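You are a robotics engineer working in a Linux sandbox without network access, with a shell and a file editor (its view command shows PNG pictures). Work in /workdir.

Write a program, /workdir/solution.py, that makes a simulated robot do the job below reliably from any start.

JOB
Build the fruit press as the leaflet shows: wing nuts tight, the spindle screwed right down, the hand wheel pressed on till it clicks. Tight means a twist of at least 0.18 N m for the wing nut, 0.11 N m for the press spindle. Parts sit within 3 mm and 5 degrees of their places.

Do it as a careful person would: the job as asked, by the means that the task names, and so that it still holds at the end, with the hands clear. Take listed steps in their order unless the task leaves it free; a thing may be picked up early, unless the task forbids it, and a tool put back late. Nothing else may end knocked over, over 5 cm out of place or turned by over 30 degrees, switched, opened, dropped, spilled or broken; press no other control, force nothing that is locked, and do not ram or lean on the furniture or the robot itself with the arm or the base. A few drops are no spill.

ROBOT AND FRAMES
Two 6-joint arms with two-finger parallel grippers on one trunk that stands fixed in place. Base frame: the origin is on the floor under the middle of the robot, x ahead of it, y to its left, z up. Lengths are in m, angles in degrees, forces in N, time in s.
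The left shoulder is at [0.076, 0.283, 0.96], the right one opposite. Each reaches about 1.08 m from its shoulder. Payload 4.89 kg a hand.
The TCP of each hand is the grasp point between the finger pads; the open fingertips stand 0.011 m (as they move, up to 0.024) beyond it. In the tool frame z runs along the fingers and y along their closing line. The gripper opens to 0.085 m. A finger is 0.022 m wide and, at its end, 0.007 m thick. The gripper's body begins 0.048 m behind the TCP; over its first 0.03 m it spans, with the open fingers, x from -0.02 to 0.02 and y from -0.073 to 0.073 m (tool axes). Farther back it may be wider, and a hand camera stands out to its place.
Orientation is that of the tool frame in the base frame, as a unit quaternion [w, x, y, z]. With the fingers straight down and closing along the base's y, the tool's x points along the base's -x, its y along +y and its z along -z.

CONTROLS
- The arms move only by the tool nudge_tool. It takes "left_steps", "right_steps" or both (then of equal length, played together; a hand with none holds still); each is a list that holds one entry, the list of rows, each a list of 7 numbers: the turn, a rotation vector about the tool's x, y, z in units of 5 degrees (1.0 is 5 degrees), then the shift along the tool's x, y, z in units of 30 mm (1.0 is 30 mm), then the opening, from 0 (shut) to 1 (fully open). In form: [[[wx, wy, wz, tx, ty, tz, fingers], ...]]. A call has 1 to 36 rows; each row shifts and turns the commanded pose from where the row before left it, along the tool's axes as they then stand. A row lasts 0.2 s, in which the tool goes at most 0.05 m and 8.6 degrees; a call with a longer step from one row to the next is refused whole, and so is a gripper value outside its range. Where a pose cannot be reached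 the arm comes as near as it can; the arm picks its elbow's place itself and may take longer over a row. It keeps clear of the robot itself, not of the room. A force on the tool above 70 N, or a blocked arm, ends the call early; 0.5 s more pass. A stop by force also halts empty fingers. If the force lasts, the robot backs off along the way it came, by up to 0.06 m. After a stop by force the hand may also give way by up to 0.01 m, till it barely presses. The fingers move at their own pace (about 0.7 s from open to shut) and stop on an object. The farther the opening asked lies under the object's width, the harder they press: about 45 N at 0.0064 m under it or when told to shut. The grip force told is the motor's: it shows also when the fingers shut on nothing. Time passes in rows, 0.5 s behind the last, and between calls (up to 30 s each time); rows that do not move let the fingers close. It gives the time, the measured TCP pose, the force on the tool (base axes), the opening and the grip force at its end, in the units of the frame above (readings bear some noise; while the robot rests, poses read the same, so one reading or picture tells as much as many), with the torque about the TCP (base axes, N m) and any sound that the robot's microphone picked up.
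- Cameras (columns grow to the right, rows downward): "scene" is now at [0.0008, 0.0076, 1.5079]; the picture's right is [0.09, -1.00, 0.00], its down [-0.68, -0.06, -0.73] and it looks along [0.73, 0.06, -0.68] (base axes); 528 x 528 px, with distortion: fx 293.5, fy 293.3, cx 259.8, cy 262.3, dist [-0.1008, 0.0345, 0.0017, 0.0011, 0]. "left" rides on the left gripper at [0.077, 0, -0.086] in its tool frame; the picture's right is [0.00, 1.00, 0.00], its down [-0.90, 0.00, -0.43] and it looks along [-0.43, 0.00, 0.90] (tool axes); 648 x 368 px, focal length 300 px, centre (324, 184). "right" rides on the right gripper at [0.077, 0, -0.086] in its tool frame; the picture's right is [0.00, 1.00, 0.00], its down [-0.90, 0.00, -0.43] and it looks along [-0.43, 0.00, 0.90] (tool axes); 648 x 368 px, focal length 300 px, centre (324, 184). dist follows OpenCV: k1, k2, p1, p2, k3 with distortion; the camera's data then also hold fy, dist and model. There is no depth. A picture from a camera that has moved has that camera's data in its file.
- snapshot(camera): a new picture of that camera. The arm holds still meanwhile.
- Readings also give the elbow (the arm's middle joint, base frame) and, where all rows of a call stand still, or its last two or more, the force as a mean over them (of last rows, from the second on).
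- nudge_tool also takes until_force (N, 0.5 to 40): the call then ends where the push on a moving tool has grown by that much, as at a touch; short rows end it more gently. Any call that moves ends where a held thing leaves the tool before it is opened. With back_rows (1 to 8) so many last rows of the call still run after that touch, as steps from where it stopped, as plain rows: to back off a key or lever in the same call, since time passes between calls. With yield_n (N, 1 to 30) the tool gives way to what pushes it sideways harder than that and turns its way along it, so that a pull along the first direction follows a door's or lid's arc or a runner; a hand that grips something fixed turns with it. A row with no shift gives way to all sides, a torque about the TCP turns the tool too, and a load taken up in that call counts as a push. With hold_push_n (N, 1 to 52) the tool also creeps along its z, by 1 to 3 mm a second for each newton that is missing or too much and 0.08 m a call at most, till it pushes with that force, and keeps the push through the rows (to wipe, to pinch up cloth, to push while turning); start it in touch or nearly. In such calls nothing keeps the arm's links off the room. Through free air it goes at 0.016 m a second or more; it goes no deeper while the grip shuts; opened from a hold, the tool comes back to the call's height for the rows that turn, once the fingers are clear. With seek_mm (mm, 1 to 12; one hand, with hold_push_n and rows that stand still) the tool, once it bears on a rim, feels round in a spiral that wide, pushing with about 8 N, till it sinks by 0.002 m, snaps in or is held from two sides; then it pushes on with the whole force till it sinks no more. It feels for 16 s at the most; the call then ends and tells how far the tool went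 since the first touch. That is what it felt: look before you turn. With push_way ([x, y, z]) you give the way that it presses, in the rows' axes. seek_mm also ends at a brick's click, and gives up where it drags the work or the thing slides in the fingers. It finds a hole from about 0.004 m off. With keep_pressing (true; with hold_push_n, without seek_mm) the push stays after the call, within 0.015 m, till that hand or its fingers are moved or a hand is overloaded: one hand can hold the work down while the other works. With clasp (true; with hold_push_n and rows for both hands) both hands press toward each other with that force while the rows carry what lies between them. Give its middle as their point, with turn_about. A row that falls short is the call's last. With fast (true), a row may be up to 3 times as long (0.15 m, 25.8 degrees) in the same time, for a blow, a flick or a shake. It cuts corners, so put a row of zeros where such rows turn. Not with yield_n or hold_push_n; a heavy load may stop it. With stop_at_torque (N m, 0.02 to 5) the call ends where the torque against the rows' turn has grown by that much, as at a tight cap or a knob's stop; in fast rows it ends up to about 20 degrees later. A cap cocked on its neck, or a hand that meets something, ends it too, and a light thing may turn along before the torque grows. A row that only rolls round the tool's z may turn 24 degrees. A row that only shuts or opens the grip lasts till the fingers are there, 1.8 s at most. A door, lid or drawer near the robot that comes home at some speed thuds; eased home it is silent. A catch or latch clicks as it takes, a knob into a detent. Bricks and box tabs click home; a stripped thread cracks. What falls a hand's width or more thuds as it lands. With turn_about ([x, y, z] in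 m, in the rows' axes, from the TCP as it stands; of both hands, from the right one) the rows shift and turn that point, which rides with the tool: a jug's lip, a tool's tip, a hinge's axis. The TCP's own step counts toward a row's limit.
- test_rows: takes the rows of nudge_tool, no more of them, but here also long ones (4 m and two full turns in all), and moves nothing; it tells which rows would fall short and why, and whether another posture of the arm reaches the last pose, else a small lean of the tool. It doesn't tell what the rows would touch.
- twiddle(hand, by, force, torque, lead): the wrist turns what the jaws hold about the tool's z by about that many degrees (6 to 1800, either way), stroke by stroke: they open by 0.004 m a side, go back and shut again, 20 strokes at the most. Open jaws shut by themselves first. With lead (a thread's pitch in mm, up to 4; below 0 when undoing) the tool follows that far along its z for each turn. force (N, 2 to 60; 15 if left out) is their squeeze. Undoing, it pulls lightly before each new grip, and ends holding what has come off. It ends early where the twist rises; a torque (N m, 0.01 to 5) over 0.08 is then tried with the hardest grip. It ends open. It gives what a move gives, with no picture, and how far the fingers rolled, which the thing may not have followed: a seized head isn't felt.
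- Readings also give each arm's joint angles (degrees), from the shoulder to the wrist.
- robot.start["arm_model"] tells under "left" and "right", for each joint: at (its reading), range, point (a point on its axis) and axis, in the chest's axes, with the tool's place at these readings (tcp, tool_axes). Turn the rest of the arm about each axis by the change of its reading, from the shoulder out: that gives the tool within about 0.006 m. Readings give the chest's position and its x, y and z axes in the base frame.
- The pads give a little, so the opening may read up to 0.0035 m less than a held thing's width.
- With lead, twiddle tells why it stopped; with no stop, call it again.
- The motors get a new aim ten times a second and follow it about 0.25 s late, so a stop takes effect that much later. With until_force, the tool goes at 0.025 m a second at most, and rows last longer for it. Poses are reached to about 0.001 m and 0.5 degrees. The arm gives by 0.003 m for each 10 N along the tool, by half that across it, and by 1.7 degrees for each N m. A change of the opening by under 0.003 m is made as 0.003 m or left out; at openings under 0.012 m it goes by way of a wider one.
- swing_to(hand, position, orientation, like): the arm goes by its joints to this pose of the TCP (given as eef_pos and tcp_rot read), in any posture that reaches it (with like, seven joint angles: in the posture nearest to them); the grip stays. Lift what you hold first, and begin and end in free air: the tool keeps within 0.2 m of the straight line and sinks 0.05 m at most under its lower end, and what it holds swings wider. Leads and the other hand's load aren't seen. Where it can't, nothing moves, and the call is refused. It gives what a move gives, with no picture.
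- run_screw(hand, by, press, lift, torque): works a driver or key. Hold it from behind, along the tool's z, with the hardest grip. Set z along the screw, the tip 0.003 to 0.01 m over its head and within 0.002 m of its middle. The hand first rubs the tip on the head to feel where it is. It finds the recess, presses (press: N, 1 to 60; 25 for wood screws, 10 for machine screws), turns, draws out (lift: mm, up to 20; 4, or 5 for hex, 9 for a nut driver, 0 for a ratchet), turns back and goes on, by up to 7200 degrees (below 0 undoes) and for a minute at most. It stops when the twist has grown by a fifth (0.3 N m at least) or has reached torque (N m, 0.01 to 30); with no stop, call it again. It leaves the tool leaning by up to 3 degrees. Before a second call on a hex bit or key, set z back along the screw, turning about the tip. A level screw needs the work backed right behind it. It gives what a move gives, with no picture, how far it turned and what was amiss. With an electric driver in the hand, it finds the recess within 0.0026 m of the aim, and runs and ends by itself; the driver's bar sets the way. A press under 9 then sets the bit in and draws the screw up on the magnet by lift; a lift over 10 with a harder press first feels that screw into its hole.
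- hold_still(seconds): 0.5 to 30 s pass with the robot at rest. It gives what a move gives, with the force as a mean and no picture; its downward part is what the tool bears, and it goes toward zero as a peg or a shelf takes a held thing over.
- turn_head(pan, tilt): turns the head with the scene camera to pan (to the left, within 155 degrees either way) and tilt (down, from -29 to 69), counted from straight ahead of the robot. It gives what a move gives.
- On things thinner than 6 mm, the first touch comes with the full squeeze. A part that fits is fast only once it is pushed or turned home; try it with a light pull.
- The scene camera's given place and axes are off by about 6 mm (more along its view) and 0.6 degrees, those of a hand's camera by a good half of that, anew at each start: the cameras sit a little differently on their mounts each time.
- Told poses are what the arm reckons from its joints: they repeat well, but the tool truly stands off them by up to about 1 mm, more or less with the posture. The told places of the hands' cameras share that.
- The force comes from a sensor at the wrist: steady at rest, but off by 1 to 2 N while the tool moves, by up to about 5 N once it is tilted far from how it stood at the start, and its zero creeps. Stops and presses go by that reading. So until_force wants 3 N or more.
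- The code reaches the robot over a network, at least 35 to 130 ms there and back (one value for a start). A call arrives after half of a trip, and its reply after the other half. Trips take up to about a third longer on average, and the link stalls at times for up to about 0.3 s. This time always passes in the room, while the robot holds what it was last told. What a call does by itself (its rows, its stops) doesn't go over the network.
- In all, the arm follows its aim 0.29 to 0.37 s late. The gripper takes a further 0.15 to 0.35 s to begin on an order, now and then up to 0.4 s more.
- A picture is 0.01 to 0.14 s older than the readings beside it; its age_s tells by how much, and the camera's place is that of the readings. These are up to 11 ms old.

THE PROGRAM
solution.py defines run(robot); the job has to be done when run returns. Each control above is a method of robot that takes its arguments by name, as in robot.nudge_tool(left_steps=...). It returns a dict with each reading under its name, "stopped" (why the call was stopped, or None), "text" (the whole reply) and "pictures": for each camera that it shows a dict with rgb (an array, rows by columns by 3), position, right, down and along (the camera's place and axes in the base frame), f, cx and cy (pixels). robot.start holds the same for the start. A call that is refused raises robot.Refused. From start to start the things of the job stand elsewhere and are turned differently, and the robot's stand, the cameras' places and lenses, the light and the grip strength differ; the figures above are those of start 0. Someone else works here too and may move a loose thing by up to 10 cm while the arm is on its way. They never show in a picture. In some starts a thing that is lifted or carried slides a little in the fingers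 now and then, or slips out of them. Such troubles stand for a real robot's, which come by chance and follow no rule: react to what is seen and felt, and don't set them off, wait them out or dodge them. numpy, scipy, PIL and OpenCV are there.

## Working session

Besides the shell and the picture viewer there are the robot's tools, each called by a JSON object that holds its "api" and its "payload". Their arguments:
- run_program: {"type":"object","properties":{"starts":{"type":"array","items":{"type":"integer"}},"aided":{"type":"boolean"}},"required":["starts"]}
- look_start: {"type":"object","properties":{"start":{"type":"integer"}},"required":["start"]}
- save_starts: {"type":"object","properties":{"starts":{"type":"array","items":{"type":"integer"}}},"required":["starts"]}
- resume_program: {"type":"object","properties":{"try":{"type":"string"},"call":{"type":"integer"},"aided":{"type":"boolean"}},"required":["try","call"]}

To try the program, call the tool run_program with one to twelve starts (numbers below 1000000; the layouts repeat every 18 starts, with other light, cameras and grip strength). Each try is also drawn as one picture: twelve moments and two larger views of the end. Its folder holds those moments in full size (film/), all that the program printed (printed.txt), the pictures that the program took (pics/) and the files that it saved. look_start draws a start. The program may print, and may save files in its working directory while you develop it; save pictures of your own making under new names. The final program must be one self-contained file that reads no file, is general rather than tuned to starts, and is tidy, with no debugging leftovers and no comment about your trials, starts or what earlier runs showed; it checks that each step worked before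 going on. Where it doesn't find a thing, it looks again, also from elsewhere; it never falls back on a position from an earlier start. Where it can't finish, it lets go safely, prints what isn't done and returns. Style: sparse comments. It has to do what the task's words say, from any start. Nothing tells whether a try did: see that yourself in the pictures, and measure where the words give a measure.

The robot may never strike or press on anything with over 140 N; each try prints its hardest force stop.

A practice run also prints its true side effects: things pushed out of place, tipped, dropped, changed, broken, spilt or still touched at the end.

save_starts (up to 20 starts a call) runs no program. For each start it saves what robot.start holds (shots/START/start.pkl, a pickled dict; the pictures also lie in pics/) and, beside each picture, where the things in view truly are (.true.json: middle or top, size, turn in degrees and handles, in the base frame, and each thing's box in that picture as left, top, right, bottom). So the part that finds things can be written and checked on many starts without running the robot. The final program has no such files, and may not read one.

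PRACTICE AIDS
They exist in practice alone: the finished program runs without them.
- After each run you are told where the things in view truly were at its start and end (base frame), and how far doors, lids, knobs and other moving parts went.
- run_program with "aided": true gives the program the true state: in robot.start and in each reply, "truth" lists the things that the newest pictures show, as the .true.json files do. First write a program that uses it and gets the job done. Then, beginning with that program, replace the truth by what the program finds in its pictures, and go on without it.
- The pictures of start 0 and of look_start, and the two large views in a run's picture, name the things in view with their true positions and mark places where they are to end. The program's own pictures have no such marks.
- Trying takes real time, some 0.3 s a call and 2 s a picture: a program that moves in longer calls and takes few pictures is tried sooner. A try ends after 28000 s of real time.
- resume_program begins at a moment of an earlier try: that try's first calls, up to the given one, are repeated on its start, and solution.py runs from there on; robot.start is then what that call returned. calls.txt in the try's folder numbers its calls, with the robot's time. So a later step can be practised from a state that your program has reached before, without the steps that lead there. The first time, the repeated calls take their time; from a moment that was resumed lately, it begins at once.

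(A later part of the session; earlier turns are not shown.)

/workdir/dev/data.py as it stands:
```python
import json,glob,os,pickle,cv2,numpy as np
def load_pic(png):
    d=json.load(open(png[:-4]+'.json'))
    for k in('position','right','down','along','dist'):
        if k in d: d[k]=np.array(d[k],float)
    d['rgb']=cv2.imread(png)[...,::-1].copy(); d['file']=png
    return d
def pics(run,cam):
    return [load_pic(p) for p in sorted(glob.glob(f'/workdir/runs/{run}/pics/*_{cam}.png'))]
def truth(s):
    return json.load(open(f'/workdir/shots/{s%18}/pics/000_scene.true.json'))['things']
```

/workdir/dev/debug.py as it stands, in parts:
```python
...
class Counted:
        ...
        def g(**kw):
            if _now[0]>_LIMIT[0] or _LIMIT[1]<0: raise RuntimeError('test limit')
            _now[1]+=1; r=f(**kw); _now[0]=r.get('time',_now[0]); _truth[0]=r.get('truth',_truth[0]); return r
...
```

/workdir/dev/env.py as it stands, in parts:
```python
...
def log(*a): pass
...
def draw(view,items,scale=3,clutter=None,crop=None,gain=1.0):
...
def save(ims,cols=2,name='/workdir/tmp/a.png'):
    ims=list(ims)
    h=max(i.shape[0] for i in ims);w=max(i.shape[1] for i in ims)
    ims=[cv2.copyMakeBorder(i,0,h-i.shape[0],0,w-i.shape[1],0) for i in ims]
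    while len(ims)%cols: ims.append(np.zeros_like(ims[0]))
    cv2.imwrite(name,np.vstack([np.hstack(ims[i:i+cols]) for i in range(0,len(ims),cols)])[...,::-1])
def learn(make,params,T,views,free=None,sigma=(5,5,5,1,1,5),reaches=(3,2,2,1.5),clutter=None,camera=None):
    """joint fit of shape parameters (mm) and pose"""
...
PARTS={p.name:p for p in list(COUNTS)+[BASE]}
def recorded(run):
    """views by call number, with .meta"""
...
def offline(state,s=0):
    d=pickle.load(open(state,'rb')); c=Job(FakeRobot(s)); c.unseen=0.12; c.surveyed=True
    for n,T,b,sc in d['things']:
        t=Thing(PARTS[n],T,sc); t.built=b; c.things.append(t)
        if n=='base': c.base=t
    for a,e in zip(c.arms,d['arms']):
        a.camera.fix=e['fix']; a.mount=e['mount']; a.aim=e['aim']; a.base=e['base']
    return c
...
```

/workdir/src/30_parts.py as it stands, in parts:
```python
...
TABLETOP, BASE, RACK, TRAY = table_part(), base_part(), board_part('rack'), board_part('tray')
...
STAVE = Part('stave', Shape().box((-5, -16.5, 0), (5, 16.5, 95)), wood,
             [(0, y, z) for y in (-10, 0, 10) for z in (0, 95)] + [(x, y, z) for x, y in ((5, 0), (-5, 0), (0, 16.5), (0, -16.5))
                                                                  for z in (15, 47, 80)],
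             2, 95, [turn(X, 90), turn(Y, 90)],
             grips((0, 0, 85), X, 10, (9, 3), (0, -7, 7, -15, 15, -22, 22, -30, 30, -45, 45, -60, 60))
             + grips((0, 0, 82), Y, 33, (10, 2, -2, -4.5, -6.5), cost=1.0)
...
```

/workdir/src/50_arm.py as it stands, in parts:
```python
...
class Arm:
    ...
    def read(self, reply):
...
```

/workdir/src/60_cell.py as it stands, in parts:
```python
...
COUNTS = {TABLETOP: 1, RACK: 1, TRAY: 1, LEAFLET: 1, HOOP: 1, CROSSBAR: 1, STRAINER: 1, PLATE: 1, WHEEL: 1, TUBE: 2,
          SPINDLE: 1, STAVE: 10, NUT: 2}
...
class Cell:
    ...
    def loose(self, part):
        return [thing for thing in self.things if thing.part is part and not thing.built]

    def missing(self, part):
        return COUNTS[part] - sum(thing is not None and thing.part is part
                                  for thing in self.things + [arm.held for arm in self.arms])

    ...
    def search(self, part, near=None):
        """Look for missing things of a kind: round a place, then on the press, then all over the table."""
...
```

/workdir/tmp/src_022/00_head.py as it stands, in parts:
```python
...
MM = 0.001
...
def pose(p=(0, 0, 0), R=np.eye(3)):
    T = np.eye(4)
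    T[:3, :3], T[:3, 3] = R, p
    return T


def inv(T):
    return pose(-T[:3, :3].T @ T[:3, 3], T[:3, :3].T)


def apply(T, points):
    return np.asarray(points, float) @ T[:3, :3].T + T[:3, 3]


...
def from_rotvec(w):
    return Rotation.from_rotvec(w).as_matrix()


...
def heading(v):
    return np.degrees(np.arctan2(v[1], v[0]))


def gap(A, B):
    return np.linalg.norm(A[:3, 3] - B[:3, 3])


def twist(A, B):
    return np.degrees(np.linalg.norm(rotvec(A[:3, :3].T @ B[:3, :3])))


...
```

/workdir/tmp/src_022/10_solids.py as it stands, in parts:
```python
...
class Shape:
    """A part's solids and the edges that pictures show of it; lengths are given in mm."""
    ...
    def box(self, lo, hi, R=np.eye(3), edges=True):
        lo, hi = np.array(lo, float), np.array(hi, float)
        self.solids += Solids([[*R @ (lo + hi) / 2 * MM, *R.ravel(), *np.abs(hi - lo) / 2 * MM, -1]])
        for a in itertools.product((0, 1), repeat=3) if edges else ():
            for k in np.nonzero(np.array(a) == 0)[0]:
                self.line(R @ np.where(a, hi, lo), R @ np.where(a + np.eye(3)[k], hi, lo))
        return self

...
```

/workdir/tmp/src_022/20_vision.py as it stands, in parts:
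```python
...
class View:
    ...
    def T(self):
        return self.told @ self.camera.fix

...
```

View /workdir/tmp/a1.png

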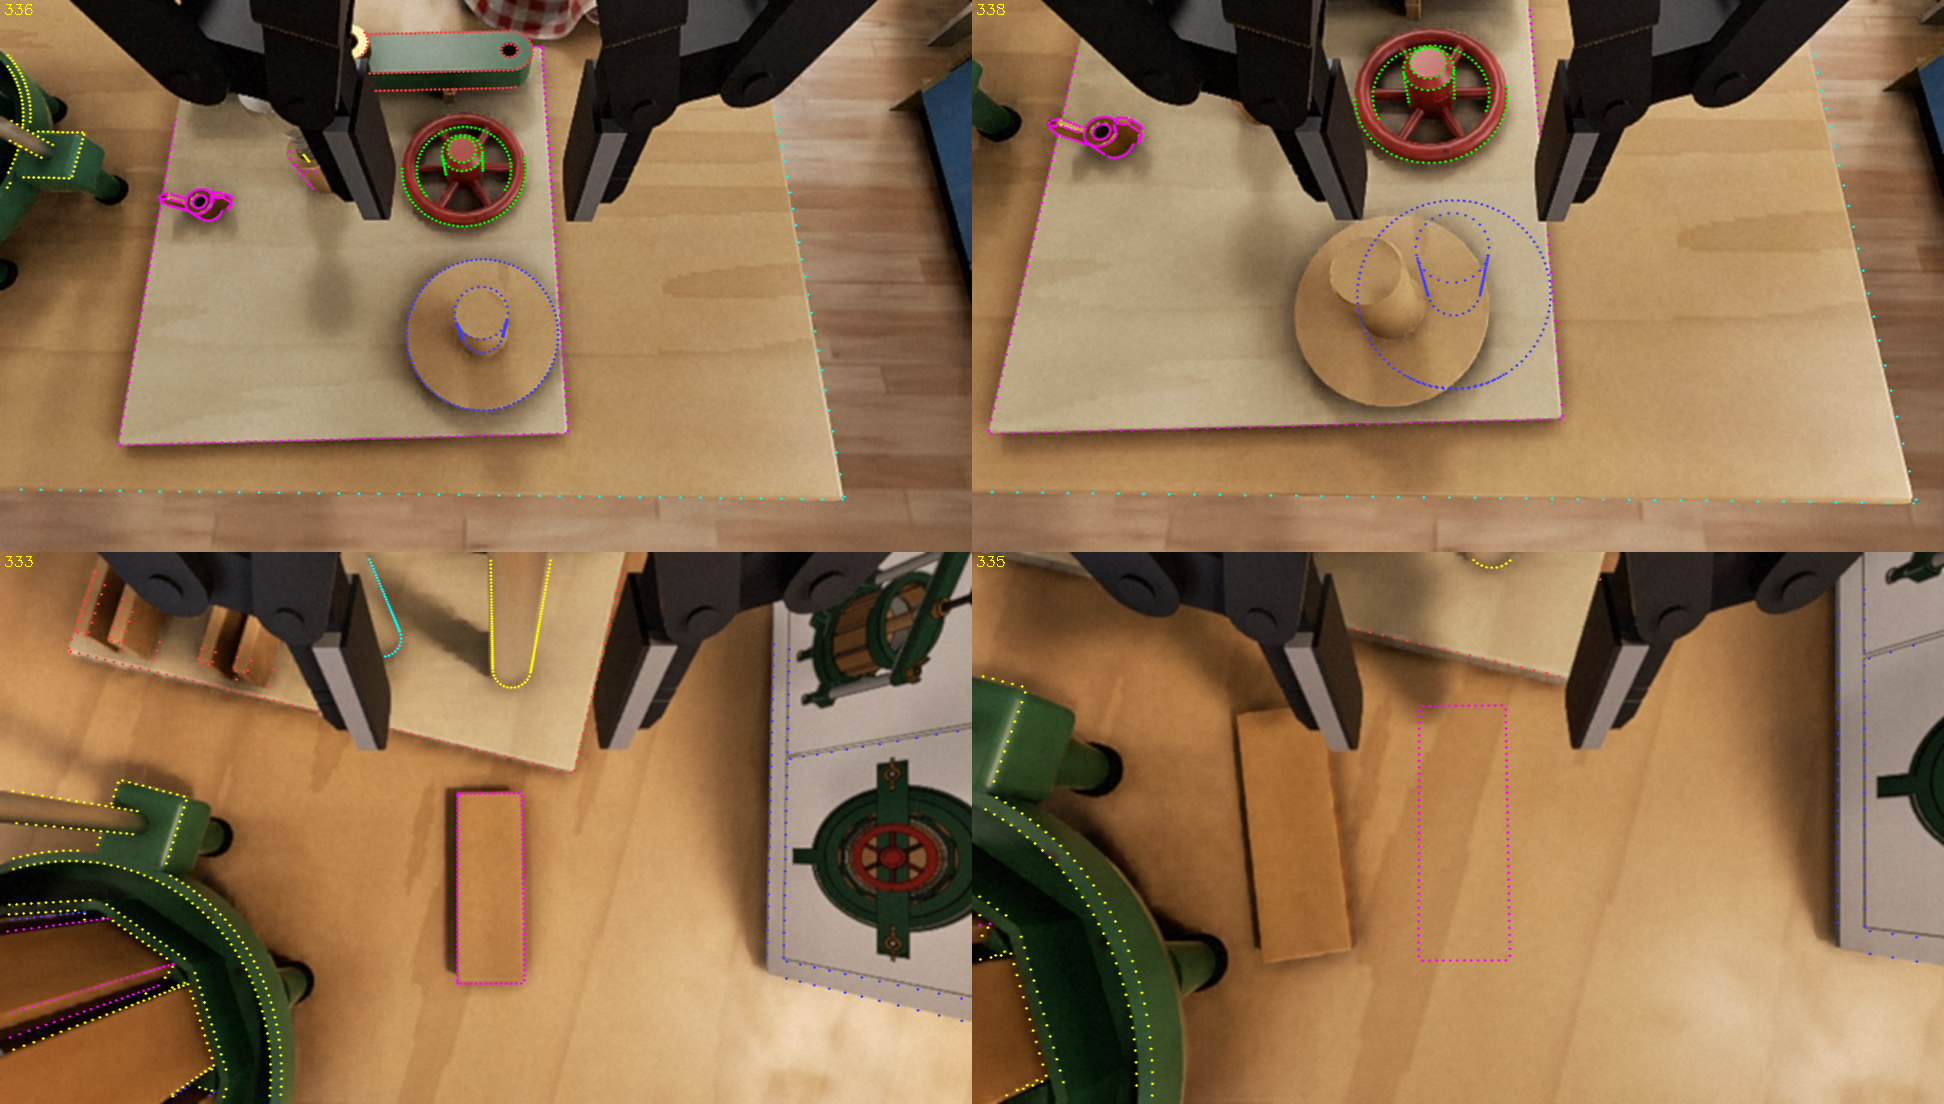

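View /workdir/tmp/a3.png

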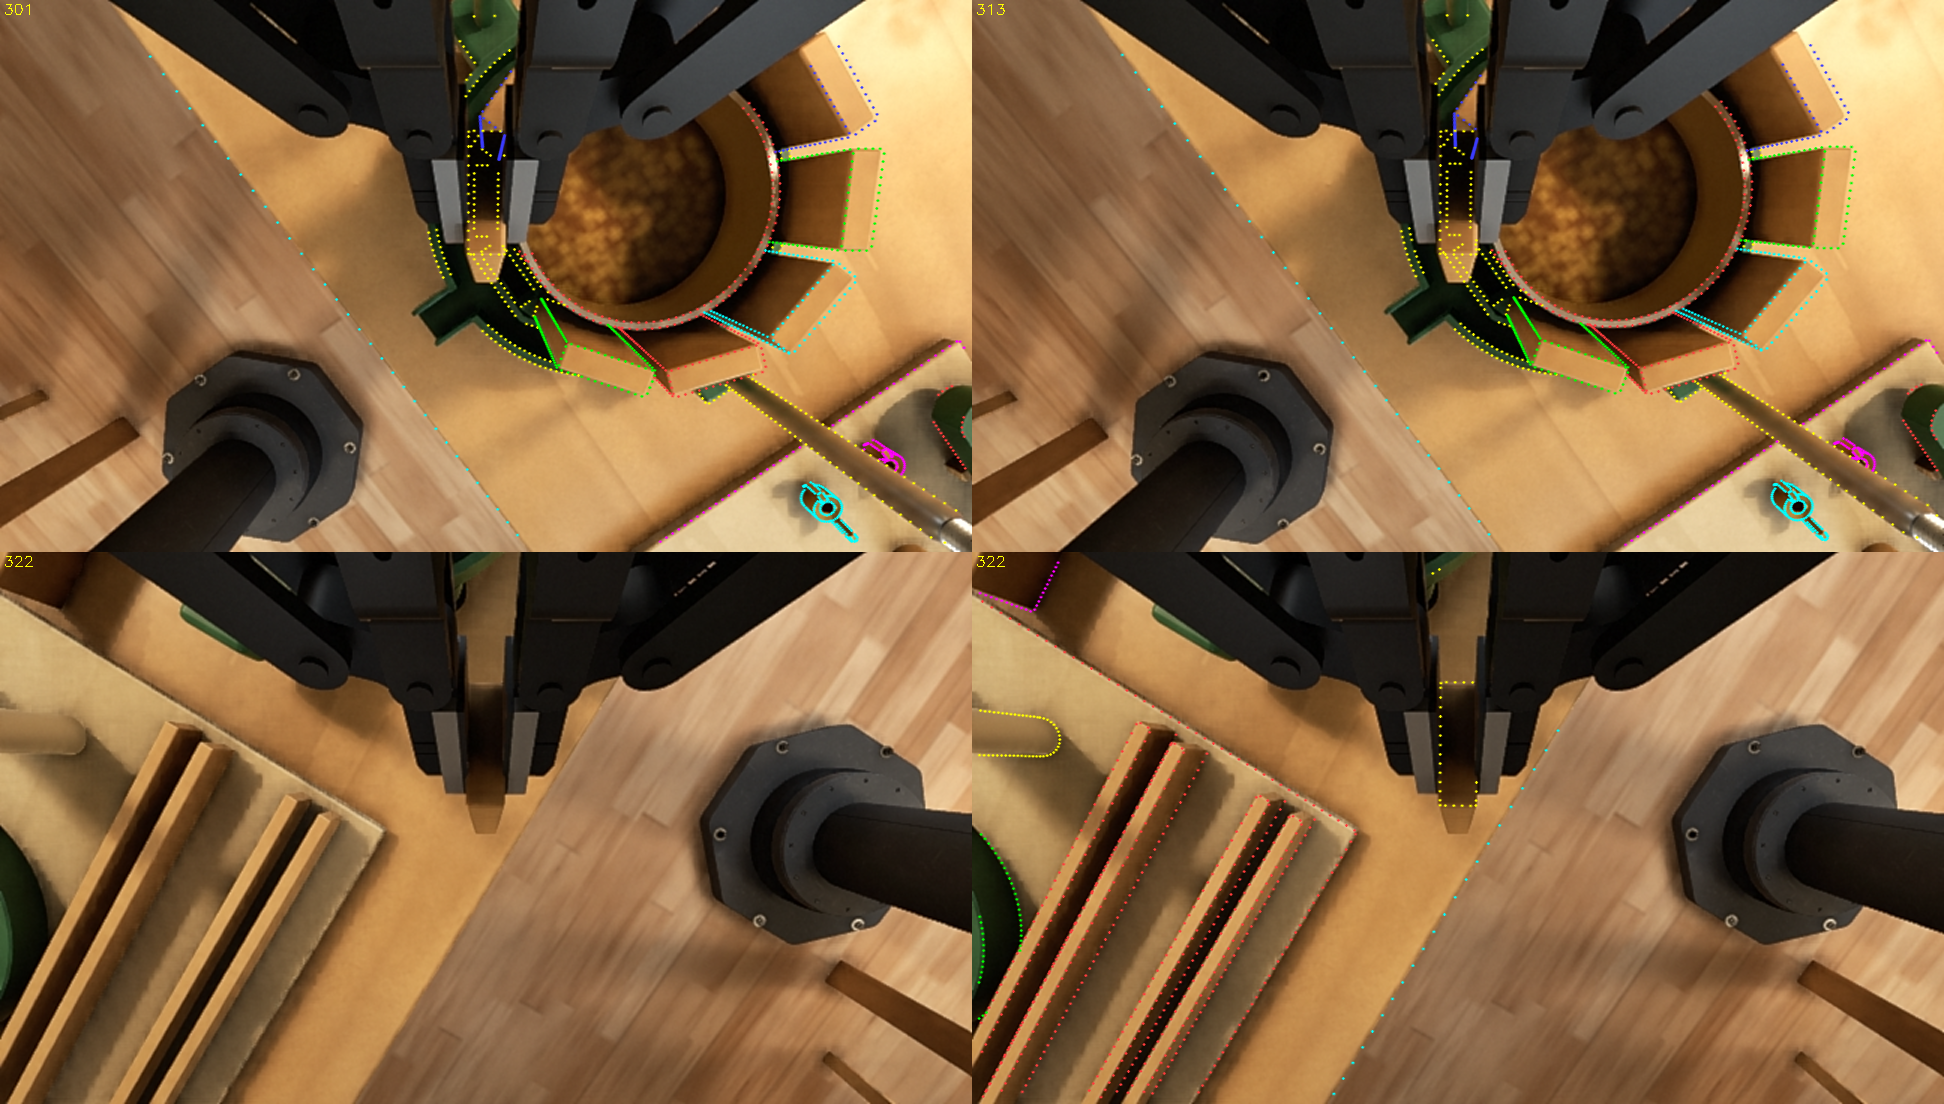

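```bash
cd /workdir; cat dev/env.py; python - <<'E'
import re,glob,numpy as np
for f in sorted(glob.glob('/workdir/runs/02[23]_*/log.txt')):
    part=None;n=0
    for l in open(f):
        if ' plan ' in l: part=l.split(' plan ')[1][:14]
        if ' hold ' in l:
            n+=1
            m=re.search(r'true-est \[(.*?)\] tilt (\d+) vs ([\d.]+)',l)
            d=re.findall(r'\[(.*?)\]',l); mv=np.array(d[0].split(),float); rot=np.array(d[1].split(),float)
            bad=False
            if m:
                e=np.array(m[1].split(),float); t=float(m[2]); t=min(t,180-t); v=float(m[3]); v=min(v,180-v)
                bad=(3<np.linalg.norm(e)<30) or (np.linalg.norm(e)<30 and abs(t-v)>2.5)
            if bad or np.linalg.norm(mv)>2.2 or np.linalg.norm(rot)>2: print(f[14:26],part,'BAD' if bad else '   ',l.strip()[:170])
    print(f,n)
E
```

```text
import sys,glob,time
sys.path.insert(0,'/workdir/dev')
from data import *
def log(*a): pass
def versus(*a): pass
def diff(A,B): return f'{((B[:3,3]-A[:3,3])*1000).round(2)} {np.degrees(rotvec(B[:3,:3]@A[:3,:3].T)).round(2)}'
for _f in sorted(glob.glob('/workdir/src/*.py')):
    exec(compile(open(_f).read(),_f,'exec'),globals())
np.set_printoptions(precision=4,suppress=True,linewidth=170)
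_DOWN=np.diag([-1.,1.,-1.])
def mount_of(run,side):
    p=load_pic(f'/workdir/runs/{run}/pics/000_{side}.png'); s=int(run.split('start')[1])
    try:
        d=pickle.load(open(f'/workdir/shots/{s}/start.pkl','rb')); q=d[side+'_tcp_rot']
        tool=pose(d[side+'_eef_pos'],Rotation.from_quat([*q[1:],q[0]]).as_matrix())
        return inv(tool)@pose(p['position'],np.c_[p['right'],p['down'],p['along']])
    except FileNotFoundError:
        return pose([0.077,0,-0.086],np.array([[0,1,0],[-0.9035,0,-0.4286],[-0.4286,0,0.9035]]).T)
def views_of(run,side,cam=None,width=0.0853):
    cam=cam or Camera(); M=mount_of(run,side); out=[]
    for p in pics(run,side):
        C=pose(p['position'],np.c_[p['right'],p['down'],p['along']])
        v=View(p,cam,pose(C[:3,3],camera_axes(p)),C@inv(M),width); v.file=p['file']; v.raw=p['rgb']; out.append(v)
    return out
def draw(view,items,scale=3,clutter=None,crop=None,gain=1.0):
    im=cv2.resize(np.clip(view.raw*gain,0,255).astype('u1'),None,fx=scale,fy=scale,interpolation=cv2.INTER_CUBIC)
    cols=[(255,255,0),(0,255,255),(255,0,255),(255,60,60),(60,60,255),(0,255,0)]
    for k,(shape,T) in enumerate(items):
        rows=shape.samples(apply(inv(T),view.T[:3,3])); pts=apply(T,rows[:,:3])
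        pts=pts[view.sees(pts,clutter or Solids())]
        for u in (view.project(pts)+0.5)*scale-0.5:
            cv2.circle(im,(int(u[0]*16),int(u[1]*16)),12,cols[k%6],-1,cv2.LINE_AA,4)
    if crop is not None:
        c=(view.project(np.array(crop[0],float))*scale).astype(int); h=int(crop[1]*scale)
        im=cv2.copyMakeBorder(im,h,h,h,h,0); c=np.clip(c,0,view.size*scale).astype(int)
        im=im[c[1]:c[1]+2*h,c[0]:c[0]+2*h]
    return np.ascontiguousarray(im[::-1,::-1])
def save(ims,cols=2,name='/workdir/tmp/a.png'):
    ims=list(ims)
    h=max(i.shape[0] for i in ims);w=max(i.shape[1] for i in ims)
    ims=[cv2.copyMakeBorder(i,0,h-i.shape[0],0,w-i.shape[1],0) for i in ims]
    while len(ims)%cols: ims.append(np.zeros_like(ims[0]))
    cv2.imwrite(name,np.vstack([np.hstack(ims[i:i+cols]) for i in range(0,len(ims),cols)])[...,::-1])
def learn(make,params,T,views,free=None,sigma=(5,5,5,1,1,5),reaches=(3,2,2,1.5),clutter=None,camera=None):
    """joint fit of shape parameters (mm) and pose"""
    params=dict(params); free=free or list(params); clutter=clutter or Solids(); p0=dict(params)
    for reach in reaches:
        S=make(**params); T=fit(S,T,views,sigma,clutter,(reach,),camera=camera).T
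        hide=Solids.hide
        def allrows(sh,eye):
            Solids.hide=lambda s,e,p,slack=0:np.zeros(len(p),bool)
            r=sh.samples(eye); Solids.hide=hide; return r
        D=[make(**{**params,k:params[k]+0.002}) for k in free]
        J=[];R=[];W=[]
        for v in views:
            m=v.match(S,T,reach,clutter)
            if m is None: continue
            pts,n,off,w,_=m; g=v.slopes(pts,n); eye=apply(inv(T),v.T[:3,3])
            A=apply(T,allrows(S,eye)[:,:3])
            from scipy.spatial import cKDTree
            idx=cKDTree(A).query(pts)[1]
            cols=[]
            for d in D:
                B=apply(T,allrows(d,eye)[:,:3])
                cols.append(((B[idx]-A[idx])*g).sum(1)/0.002 if len(B)==len(A) else np.zeros(len(pts)))
            C=v.T
            extra=[-g@C[:3,:3]*MM,-np.cross(pts-C[:3,3],g)@C[:3,:3]*np.radians(1)] if camera else []
            J.append(np.c_[np.array(cols).T,g*MM,np.cross(pts-T[:3,3],g)*np.radians(1),*extra]);R.append(off);W.append(w)
        J=np.vstack(J);R=np.concatenate(R);W=np.concatenate(W)
        pr=np.r_[np.full(len(free),1/4.),1/np.array(sigma,float)**2,[1/9]*3*bool(camera),[1/.12]*3*bool(camera)]; st=np.zeros(J.shape[1])
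        for sc in np.geomspace(reach,0.5,6):
            w=W/(1+((R-J@st)/sc)**2)**2; st=np.linalg.solve(J.T@(J*w[:,None])+np.diag(pr),J.T@(w*R))
        for k,d in zip(free,st): params[k]+=d
        n=len(free); T=pose(T[:3,3]+st[n:n+3]*MM,from_rotvec(np.radians(st[n+3:n+6]))@T[:3,:3])
        if camera: camera.fix=camera.fix@pose(st[n+6:n+9]*MM,from_rotvec(np.radians(st[n+9:])))
    f=fit(make(**params),T,views,sigma,clutter,(2,))
    return {k:round(float(v),2) for k,v in params.items()},f
def show(T): return f'{T[:3,3]*1000} yaw {heading(T[:3,0]):.2f} tilt {angle(T[:3,2],Z):.2f}'
def ray_hit(v,uv,z):
    d=v.T[:3,:3]@np.r_[(np.array(uv,float)-v.centre)/v.f,1]; c=v.T[:3,3]; return c+d*(z-c[2])/d[2]
def triangulate(obs):
    A=np.zeros((3,3));b=np.zeros(3)
    for v,uv in obs:
        d=unit(v.T[:3,:3]@np.r_[(np.array(uv,float)-v.centre)/v.f,1]); M=np.eye(3)-np.outer(d,d); A+=M; b+=M@v.T[:3,3]
    return np.linalg.solve(A,b)
def plane(v,o,ex,ey,w,h,res=0.1,gain=1.0,step=5):
    """picture on the plane o + x ex + y ey, x in w, y in h (mm), with a grid"""
    xs=np.arange(w[0],w[1],res); ys=np.arange(h[1],h[0],-res)
    Pp=np.array(o)+(xs[None,:,None]*np.array(ex)+ys[:,None,None]*np.array(ey))*MM
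    im=np.clip(cv2.remap(v.raw,v.project(Pp).astype('f4'),None,cv2.INTER_CUBIC)*gain,0,255).astype('u1')
    for gx in range(int(np.ceil(w[0]/step))*step,int(w[1]),step):
        for gy in range(int(np.ceil(h[0]/step))*step,int(h[1]),step):
            cv2.circle(im,(int((gx-w[0])/res),int((h[1]-gy)/res)),1,(0,255,255) if gx%10 or gy%10 else (255,0,255),-1)
    for gy in range(int(np.ceil(h[0]/10))*10,int(h[1]),10): cv2.putText(im,str(gy),(0,int((h[1]-gy)/res)+4),0,0.4,(255,255,0),1)
    for gx in range(int(np.ceil(w[0]/10))*10,int(w[1]),10): cv2.putText(im,str(gx),(int((gx-w[0])/res)-8,12),0,0.4,(255,255,0),1)
    return im
def side(v,o,w,h,res=0.1,gain=1.0):
    d=unit((np.array(o)-v.T[:3,3])*[1,1,0]); return plane(v,o,np.cross(d,Z),Z,(-w,w),h,res,gain)
def flip(uv,s=1): return (647-uv[0]/s,367-uv[1]/s)
def true_pose(t):
    """pose in my part frame (upright things only)"""
    return np.array(t['centre'])
def survey(s,side):
    V=views_of(f'004_start{s}',side); cam=V[0].camera
    b=[t for t in truth(s) if t['name']=='press base'][0]; R=turn(Z,b['yaw']+90)
    T=pose(np.r_[b['centre'][:2],.74]+R@[.0125,0,0],R)
    F=fit(BASE.shape,T,V[1:],(5,5,2,.01,.01,3),camera=cam,reaches=(10,8,5,3,2,2))
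    return V,F
class FakeRobot:
    Refused=Exception
    def __init__(self,s=0): self.start=pickle.load(open(f'/workdir/shots/{s}/start.pkl','rb'))
PARTS={p.name:p for p in list(COUNTS)+[BASE]}
def recorded(run):
    """views by call number, with .meta"""
    run=glob.glob(f'/workdir/runs/{run}*')[0]; metas=[]
    with open(run+'/views.pkl','rb') as f:
        while True:
            try: metas.append(pickle.load(f))
            except EOFError: break
    out={}
    for side in('left','right'):
        m=[x for x in metas if x['side']==side]
        if not m: continue
        files=sorted(glob.glob(f'{run}/pics/*_{side}.png'),key=lambda f:int(f.split('/')[-1].split('_')[0]))[-len(m):]
        for x,f in zip(m,files): x['file']=f; x['fix_last']=m[-1]['fix']; out[x['call']]=x
    class Lazy(dict):
        def __getitem__(s,k):
            x=dict.__getitem__(s,k); cam=Camera(); cam.fix=x['fix_last']; p=load_pic(x['file'])
            v=View(p,cam,x['told'],x['tool'],x['width']); v.raw=p['rgb']; v.meta=x
            v.things=[Thing(PARTS[n],T) for n,T,b in x['things']]
            return v
    return Lazy(sorted(out.items()))
def offline(state,s=0):
    d=pickle.load(open(state,'rb')); c=Job(FakeRobot(s)); c.unseen=0.12; c.surveyed=True
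    for n,T,b,sc in d['things']:
        t=Thing(PARTS[n],T,sc); t.built=b; c.things.append(t)
        if n=='base': c.base=t
    for a,e in zip(c.arms,d['arms']):
        a.camera.fix=e['fix']; a.mount=e['mount']; a.aim=e['aim']; a.base=e['base']
    return c
def tshow(T): return f'[{T[0,3]*1000:.0f} {T[1,3]*1000:.0f} {T[2,3]*1000:.0f}] y{heading(T[:3,0]):.0f} t{angle(T[:3,2],-Z):.0f}'
def pshow(m): return m and f'{m.arm.side} {m.cost:.2f} w{m.grip.width*1000:.0f} skew {m.skew} {tshow(m.source@m.grip.T)} -> {tshow(m.target@m.grip.T)}'
/workdir/runs/022_start12/log.txt 38
/workdir/runs/022_start6/log.txt 21
/workdir/runs/022_start8/log.txt 0
/workdir/runs/022_start9/log.txt 39
023_start0/l stave  left 0. BAD 305 #118   hold 0.61 | 0.58 0.58 0.75 n71 [-2.46 -0.11  4.4 ] [ 0.07  1.07 -0.08] true-est [-0.5 -1.6  5.4] tilt 0 vs 1.0
023_start0/l stave  left 0. BAD 316 #121   hold 0.70 | 0.85 0.85 0.85 n71 [ 0.26 -0.08 -0.18] [ 0.02  0.05 -0.04] true-est [-0.6 -1.7  5.1] tilt 1 vs 1.0
023_start0/l stave  left 0. BAD 319 #123   hold 0.71 | 0.85 0.85 0.85 n71 [ 0.09 -0.03 -0.17] [ 0.03 -0.02  0.  ] true-est [-0.1 -1.4  4.7] tilt 1 vs 0.2
/workdir/runs/023_start0/log.txt 56
/workdir/runs/023_start1/log.txt 66
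023_start2/l stave  left 0. BAD 426 #172   hold 0.66 | 0.58 0.58 0.78 n117 [-4.11 -0.04  7.18] [ 0.02  0.39 -0.08] true-est [1.4 3.6 6.7] tilt 0 vs 1.0
023_start2/l stave  left 0. BAD 438 #175   hold 0.57 | 0.72 0.75 0.72 n117 [ 0.57 -0.05 -0.09] [0.06 0.15 0.16] true-est [-1.7 -3.2  7.1] tilt 1 vs 0.1
023_start2/l stave  left 0. BAD 441 #178   hold 0.59 | 0.74 0.81 0.81 n117 [ 0.25  0.05 -2.47] [-0.05  0.15 -0.08] true-est [-2.6 -2.9  4.9] tilt 1 vs 0.2
/workdir/runs/023_start2/log.txt 66
023_start3/l stave  left 0. BAD 459 #176   hold 0.62 | 0.74 0.73 0.74 n117 [ 0.94 -0.51  0.62] [ 0.36  0.01 -0.07] true-est [ 0.5 -0.7 -3. ] tilt 1 vs 0.6
/workdir/runs/023_start3/log.txt 62
023_start4/l strainer  left BAD 319 #134   hold 0.29 | 0.41 0.45 0.49 n217 [-0.91  0.16  0.25] [-0.08 -0.45  0.14] true-est [-3.4  1.7  0.4] tilt 0 vs 0.6
023_start4/l strainer  left BAD 331 #137   hold 0.36 | 0.52 0.50 0.54 n202 [ 0.3  -0.65  1.07] [0.47 0.32 0.01] true-est [-2.6  1.4  0.9] tilt 0 vs 0.2
023_start4/l strainer  left BAD 334 #139   hold 0.36 | 0.49 0.51 0.54 n202 [-0.09 -0.17  0.15] [ 0.17 -0.02  0.02] true-est [-2.7  2.3  1.7] tilt 0 vs 0.3
023_start4/l wing nut  righ     1542 #639   hold 0.52 | 0.46 0.47 0.66 n110 [-4.11  0.11  0.79] [  0.03 -22.76  -0.31] no truth
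/workdir/runs/023_start4/log.txt 58
023_start5/l stave  left 1. BAD 711 #290   hold 0.52 | 0.61 0.70 0.70 n34 [-2.69  0.12  2.28] [-0.04 -0.11  0.08] true-est [ 0.3 -0.7  3.3] tilt 0 vs 0.4
023_start5/l stave  left 1. BAD 727 #294   hold 0.55 | 0.78 0.72 0.78 n31 [ 0.08  0.11 -0.1 ] [ 0.02 -0.28  0.02] true-est [ 0.5 -0.2  3.6] tilt 1 vs 0.6
023_start5/l stave  left 1. BAD 730 #296   hold 0.63 | 0.79 0.79 0.79 n31 [-0.21 -0.06 -0.31] [ 0.05 -0.21 -0.06] true-est [0.3 0.4 3.3] tilt 0 vs 0.1
/workdir/runs/023_start5/log.txt 30
023_start7/l stave  left 0.     319 #119   hold 0.71 | 0.72 0.88 0.88 n116 [0.05 0.33 6.27] [-0.23  0.01  0.31] true-est [-0.2  1.7  1.9] tilt 0 vs 0.4
023_start7/l stave  left 0.     466 #179   hold 0.74 | 0.78 0.91 0.91 n107 [ 0.18 -0.54  4.05] [ 0.2   0.09 -0.01] true-est [-1.2 -0.1  1.6] tilt 0 vs 0.2
023_start7/l stave  left 1. BAD 730 #287   hold 0.67 | 0.48 0.55 0.76 n22 [-21.67  -0.07  -2.26] [ -0.03 -11.62   0.05] true-est [ -7.1 -10.2   5.9] tilt 1 vs 11.8
023_start7/l stave  left 1. BAD 732 #289   hold 0.59 | 0.77 0.82 0.77 n22 [ 0.12 -0.01  0.18] [-0.06 -0.    0.08] true-est [-6.3 -8.4  8.5] tilt 13 vs 0.4
023_start7/l stave  left 1. BAD 753 #297   hold 0.64 | 0.81 0.84 0.81 n22 [0.08 0.   0.1 ] [-0.05 -0.    0.07] true-est [-6.3 -8.2  8.3] tilt 13 vs 0.3
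023_start7/l stave  left 1. BAD 758 #301   hold 0.65 | 0.81 0.83 0.81 n22 [-0.05  0.01  0.01] [-0.06  0.01  0.09] true-est [-6.1 -8.3  8.5] tilt 13 vs 0.3
023_start7/l stave  left 1. BAD 781 #311   hold 0.61 | 0.80 0.82 0.80 n23 [0.03 0.01 0.04] [-0.05  0.    0.08] true-est [-6.2 -8.8  8.9] tilt 13 vs 0.1
023_start7/l stave  left 1. BAD 783 #313   hold 0.63 | 0.83 0.81 0.83 n24 [-0.17  0.01 -0.06] [-0.05  0.01  0.09] true-est [-6.1 -9.   8.9] tilt 13 vs 0.1
023_start7/l stave  left 1. BAD 812 #322   hold 0.48 | 0.55 0.70 0.70 n34 [-3.18  0.18  4.73] [0.03 0.   0.02] true-est [-5.6  9.7 13.8] tilt 13 vs 0.2
/workdir/runs/023_start7/log.txt 74
/workdir/runs/023_start8/log.txt 62
```

```bash
cd /workdir; ls runs | tr '\n' ' '; cat tmp/t.py; cat > tmp/odd.py <<'E'
exec(open('/workdir/dev/env.py').read())
for s in range(18):
    fs=sorted(glob.glob(f'/workdir/runs/*_start{s}/state_survey.pkl'))
    if not fs: print(s,'none'); continue
    c=offline(fs[-1],s); rack=c.loose(RACK); tray=c.loose(TRAY)
    out=[]
    for t in c.things:
        if not t.part.grips: continue
        on=[b for b in rack+tray if (np.abs(apply(inv(b.T),t.middle)[:2])<[.14,.135]).all()]
        if not on or abs(t.T[2,2])<.98: out.append(f'{t.part.name} {(t.middle*1000).round()} up{t.T[2,:3].round(1)} dir{heading(t.T[:3,2])%180:.0f}')
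    print(s,fs[-1][14:25],(c.base.T[:2,3]*1000).round(),{p.name:c.missing(p) for p in COUNTS if c.missing(p)},' | '.join(out))
E
python tmp/odd.py
```

```text
002_start0 003_start0 004_start0 004_start1 004_start10 004_start11 004_start14 004_start16 004_start17 004_start2 004_start3 004_start4 004_start5 004_start7 005_start0 006_start0 007_start0 008_start2 009_start2 010_start2 011_start2 011_start6 012_start12 012_start2 012_start8 013_start12 014_start12 015_start12 016_start12 017_start12 018_start12 019_start12 020_start12 021_start0 021_start1 021_start10 021_start11 021_start2 021_start3 021_start4 021_start5 021_start6 021_start7 021_start8 021_start9 022_start12 022_start6 022_start8 022_start9 023_start0 023_start1 023_start2 023_start3 023_start4 023_start5 023_start7 023_start8 exec(open('/workdir/tmp/d3.py').read().split('if __name__')[0])
def log(*a): print(*a)
c=offline('/workdir/runs/022_start6/state_10.pkl',6)
c.things=[t for t in c.things if t.built or t.part is not STAVE]
V=scanviews('022_start6','left',283)
st=go(STAVE,V,c.things,c.area(c.left),1)[0]; c.things.append(st)
seat=c.seats[10]; tg=[c.base.T@P for P in seat.poses(seat.rest)]
t=time.time(); m=c.plan_regrip(st,tg,entry=.02,grips=None); print(pshow(m),time.time()-t)
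a=m.arm; a.T=grasp(m.source,m.grip,m.skew)[0]; a.width=m.grip.width; t=time.time(); print(c.way_out(a,st,m.source),time.time()-t)
0 023_start0/ [849.  61.] {} wing nut [ 988. -149.  750.] up[-0. -0.  1.] dir135 | stave [706. 251. 787.] up[-0.  0.  1.] dir14 | stave [677. 308. 788.] up[0. 0. 1.] dir146 | stave [729. 562. 787.] up[ 0. -0.  1.] dir101 | stave [670. 514. 787.] up[0. 0. 1.] dir113 | stave [791. 556. 787.] up[ 0. -0.  1.] dir92 | stave [729. 169. 756.] up[0. 1. 0.] dir70
1 023_start1/ [774. 220.] {'wing nut': 1} plate [ 684. -264.  785.] up[-0.   0.2  1. ] dir92 | stave [659. 436. 787.] up[-0. -0.  1.] dir153 | stave [620. 255. 787.] up[-0. -0.  1.] dir120 | stave [619. 331. 787.] up[ 0. -0.  1.] dir119 | stave [839. 696. 787.] up[0. 0. 1.] dir136 | stave [616. 526. 744.] up[-1.  0. -0.] dir26 | stave [690. 323. 744.] up[-1.  0.  0.] dir99
2 023_start2/ [838. 161.] {} plate [ 707. -334.  783.] up[0.  0.1 1. ] dir87 | stave [672. 165. 788.] up[ 0. -0.  1.] dir127 | stave [769. 666. 788.] up[0. 0. 1.] dir100 | stave [827. 630. 788.] up[0. 0. 1.] dir122 | stave [984. 284. 745.] up[-1.  0. -0.] dir107
3 023_start3/ [789. 107.] {} plate [ 702. -361.  784.] up[-0.   0.1  1. ] dir96 | stave [617. 361. 788.] up[0. 0. 1.] dir5 | stave [647. 532. 787.] up[-0.  0.  1.] dir171 | stave [619. 140. 788.] up[ 0. -0.  1.] dir112 | stave [757. 592. 788.] up[0. 0. 1.] dir104 | stave [687. 604. 787.] up[-0.  0.  1.] dir87 | stave [686. 237. 745.] up[-1.  0.  0.] dir67
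4 023_start4/ [763. 202.] {} stave [780. 373. 787.] up[ 0. -0.  1.] dir67 | stave [979. 370. 798.] up[-0. -0.  1.] dir173 | stave [927. 354. 787.] up[0. 0. 1.] dir78 | stave [774. 696. 788.] up[ 0. -0.  1.] dir22 | stave [638. 499. 786.] up[-0.  0.  1.] dir178 | stave [822. 679. 788.] up[ 0. -0.  1.] dir22
5 023_start5/ [824.  76.] {} wing nut [964. -73. 750.] up[ 0. -0.  1.] dir74 | plate [ 721. -386.  786.] up[-0.   0.2  1. ] dir92 | stave [1021.   89.  787.] up[ 0. -0.  1.] dir145 | stave [950. 220. 787.] up[ 0. -0.  1.] dir89 | stave [682. 359. 788.] up[0. 0. 1.] dir169 | stave [756. 551. 787.] up[0. 0. 1.] dir144 | stave [839. 561. 788.] up[0. 0. 1.] dir62 | stave [974. 308. 754.] up[-1.  0.  0.] dir141
6 022_start6/ [840. 112.] {'table': 1, 'leaflet': 1} stave [1014.  142.  787.] up[-0. -0.  1.] dir14 | stave [1244.  242.  797.] up[-0. -0.  1.] dir94 | stave [1011.  355.  787.] up[ 0. -0.  1.] dir27 | stave [971. 243. 787.] up[0. 0. 1.] dir100 | stave [1212.  240.  798.] up[-0. -0.  1.] dir97 | stave [674. 356. 788.] up[-0. -0.  1.] dir54 | stave [671. 551. 787.] up[0. 0. 1.] dir64
7 023_start7/ [816. 122.] {} stave [682. 279. 788.] up[0. 0. 1.] dir125 | stave [1019.  233.  788.] up[ 0. -0.  1.] dir64 | stave [684. 369. 788.] up[ 0. -0.  1.] dir100 | stave [670. 425. 788.] up[-0.  0.  1.] dir150 | stave [886. 586. 787.] up[ 0. -0.  1.] dir141 | stave [671. 529. 787.] up[0. 0. 1.] dir41 | stave [922. 230. 756.] up[-0.  1.  0.] dir88
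8 023_start8/ [823. 170.] {} wing nut [987.  -4. 750.] up[ 0. -0.  1.] dir52 | stave [859. 330. 786.] up[ 0. -0.  1.] dir40 | stave [974. 300. 787.] up[-0.  0.  1.] dir22 | stave [805. 330. 787.] up[0. 0. 1.] dir105 | stave [851. 628. 787.] up[ 0. -0.  1.] dir174 | stave [900. 628. 788.] up[ 0. -0.  1.] dir65 | stave [710. 626. 787.] up[ 0. -0.  1.] dir103
9 022_start9/ [842. 113.] {'table': 1, 'leaflet': 1, 'stave': 1, 'wing nut': 1} stave [863. 276. 787.] up[0. 0. 1.] dir61 | stave [674.  72. 787.] up[-0. -0.  1.] dir151 | stave [675. 552. 787.] up[0. 0. 1.] dir149 | stave [682. 342. 787.] up[0. 0. 1.] dir79 | stave [765. 576. 787.] up[0. 0. 1.] dir78
10 none
11 none
12 022_start12 [784. 129.] {'table': 1, 'leaflet': 1} wing nut [780. -61. 751.] up[0. 0. 1.] dir56 | stave [970. 330. 787.] up[ 0. -0.  1.] dir52 | stave [955. 198. 788.] up[0. 0. 1.] dir84 | stave [627. 177. 787.] up[0. 0. 1.] dir109 | stave [730. 580. 787.] up[ 0. -0.  1.] dir144 | stave [745. 622. 787.] up[ 0. -0.  1.] dir18 | stave [801. 585. 788.] up[ 0. -0.  1.] dir34 | stave [637. 316. 787.] up[0. 0. 1.] dir100
13 none
14 none
15 none
16 none
17 none
```

```bash
cd /workdir; cp -r src tmp/src_023; cat > tmp/holds.py <<'E'
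exec(open('/workdir/dev/env.py').read())
import re,os
def cases(run):
    R=recorded(run); first=False; part=None
    for l in open(glob.glob(f'/workdir/runs/{run}*')[0]+'/log.txt'):
        if ' lifted ' in l: first=True
        if ' hold ' in l:
            k=int(re.search(r'#(\d+)',l)[1]); v=R[k]; part=PARTS[v.meta['held']]
            d=[np.array(x.split(),float) for x in re.findall(r'\[(.*?)\]',l)]
            H=v.meta['hold']; H2=pose(H[:3,3]+d[0]*MM,from_rotvec(np.radians(d[1]))@H[:3,:3])
            true=apply(v.tool@H2,part.middle)+d[2]*MM if len(d)>2 and np.linalg.norm(d[2])<30 else None
            yield k,v,part,first,true,H2
            first=False
def grip_of(part,H):
    return min(part.grips,key=lambda g:gap(inv(g.T),H)*1000+twist(inv(g.T),H))
if __name__=='__main__':
    ims=[]
    for run,k in (('023_start0',118),('023_start2',172),('023_start7',287),('023_start4',639),('023_start7',119),('023_start5',290)):
        for kk,v,part,first,true,H2 in cases(run):
            if kk==k:
                p=apply(v.tool,[0,0,0.03])
                ims+=[draw(v,[],3,crop=(p,75)),draw(v,[(part.shape,v.tool@v.meta['hold']),(part.shape,v.tool@H2)],3,crop=(p,75))]
    save(ims,4)
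E
python tmp/holds.py
```

```text
(no output)
```

View /workdir/tmp/a.png

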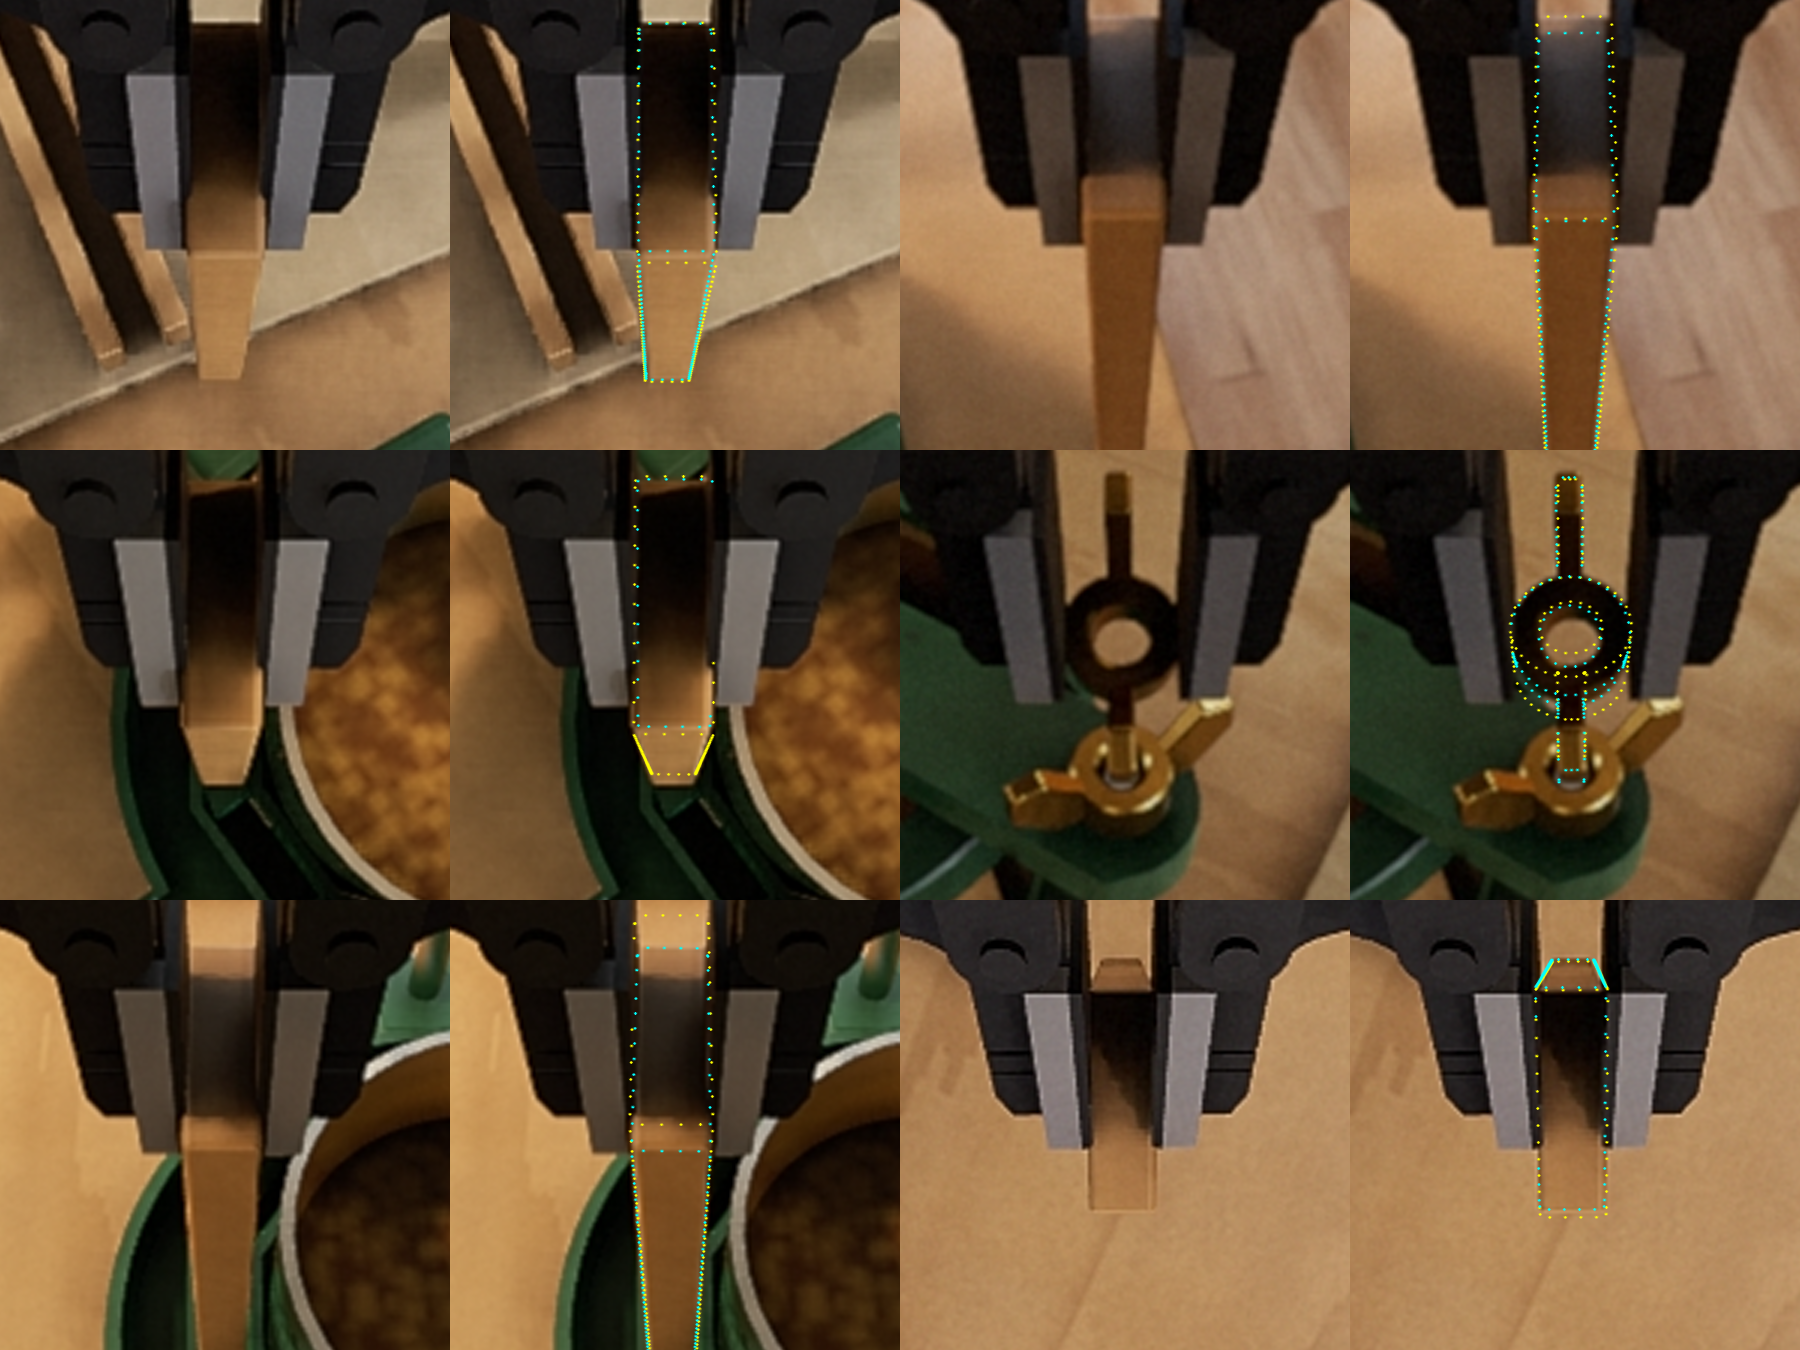

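```bash
cd /workdir; cat > tmp/h2.py <<'E'
exec(open('/workdir/tmp/holds.py').read().split('if __name__')[0])
def make(t,w,top,foot): return Shape().box((-t,-w,foot),(t,w,top))
for run in ['023_start%d'%s for s in (0,1,2,3,4,5,7,8)]+['022_start12','022_start6','022_start9']:
    out=[]
    for k,v,part,first,true,H2 in cases(run):
        if part is STAVE and true is not None and grip_of(part,H2).width==10*MM:
            T=v.tool@H2
            e=true-apply(T,part.middle)
            if np.linalg.norm(e)>2.5*MM or abs(T[2,2])<.99: continue
            p,f=learn(make,dict(t=5,w=16.5,top=95,foot=0),T,[v],free=['t','w'],sigma=(1,1,.01,.01,.01,.3),reaches=(3,2,2))
            out.append([p['t'],p['w'],e[2]*1000,f.score])
    out=np.array(out); print(run,len(out),out.mean(0).round(2),out.std(0).round(2),v.camera.fix[:3,3]*1000,v.f)
E
python tmp/h2.py
```

```text
023_start0 26 [ 4.96 16.4   0.6   0.68] [0.11 0.29 0.57 0.08] [-4.1024 -0.7469 -1.6011] 299.9
023_start1 30 [ 4.95 16.12  0.61  0.73] [0.08 0.24 0.41 0.09] [ 4.439  -1.4715  0.177 ] 299.9
023_start2 27 [ 5.   16.33 -0.07  0.63] [0.11 0.27 0.59 0.07] [-1.8008 -3.84   -5.9138] 299.9
023_start3 28 [ 4.93 16.3   0.56  0.66] [0.15 0.28 0.42 0.09] [ 0.5589 -2.3567  0.7801] 299.9
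023_start4 30 [ 4.96 16.04  0.64  0.73] [0.08 0.26 0.54 0.07] [ 0.5642 -0.4296 -3.015 ] 299.9
023_start5 24 [ 4.95 16.18  0.75  0.74] [0.11 0.23 0.51 0.07] [ 0.3978  0.7962 -8.8383] 299.9
023_start7 31 [ 4.93 16.37  0.4   0.71] [0.15 0.16 1.07 0.07] [1.2366 0.5386 2.0977] 299.9
023_start8 30 [ 4.95 16.33  0.58  0.7 ] [0.11 0.34 0.79 0.08] [-3.9233  1.6459  2.3975] 299.9
022_start12 17 [ 5.   16.16  1.39  0.72] [0.04 0.19 0.71 0.04] [1.5642 2.3991 1.5794] 299.9
022_start6 11 [ 4.98 16.31  1.32  0.79] [0.07 0.21 0.76 0.04] [0.2876 2.0028 1.7806] 299.9
022_start9 17 [ 5.02 16.4   0.79  0.7 ] [0.06 0.17 0.75 0.07] [ 4.9047 -1.1445  6.8221] 299.9
```

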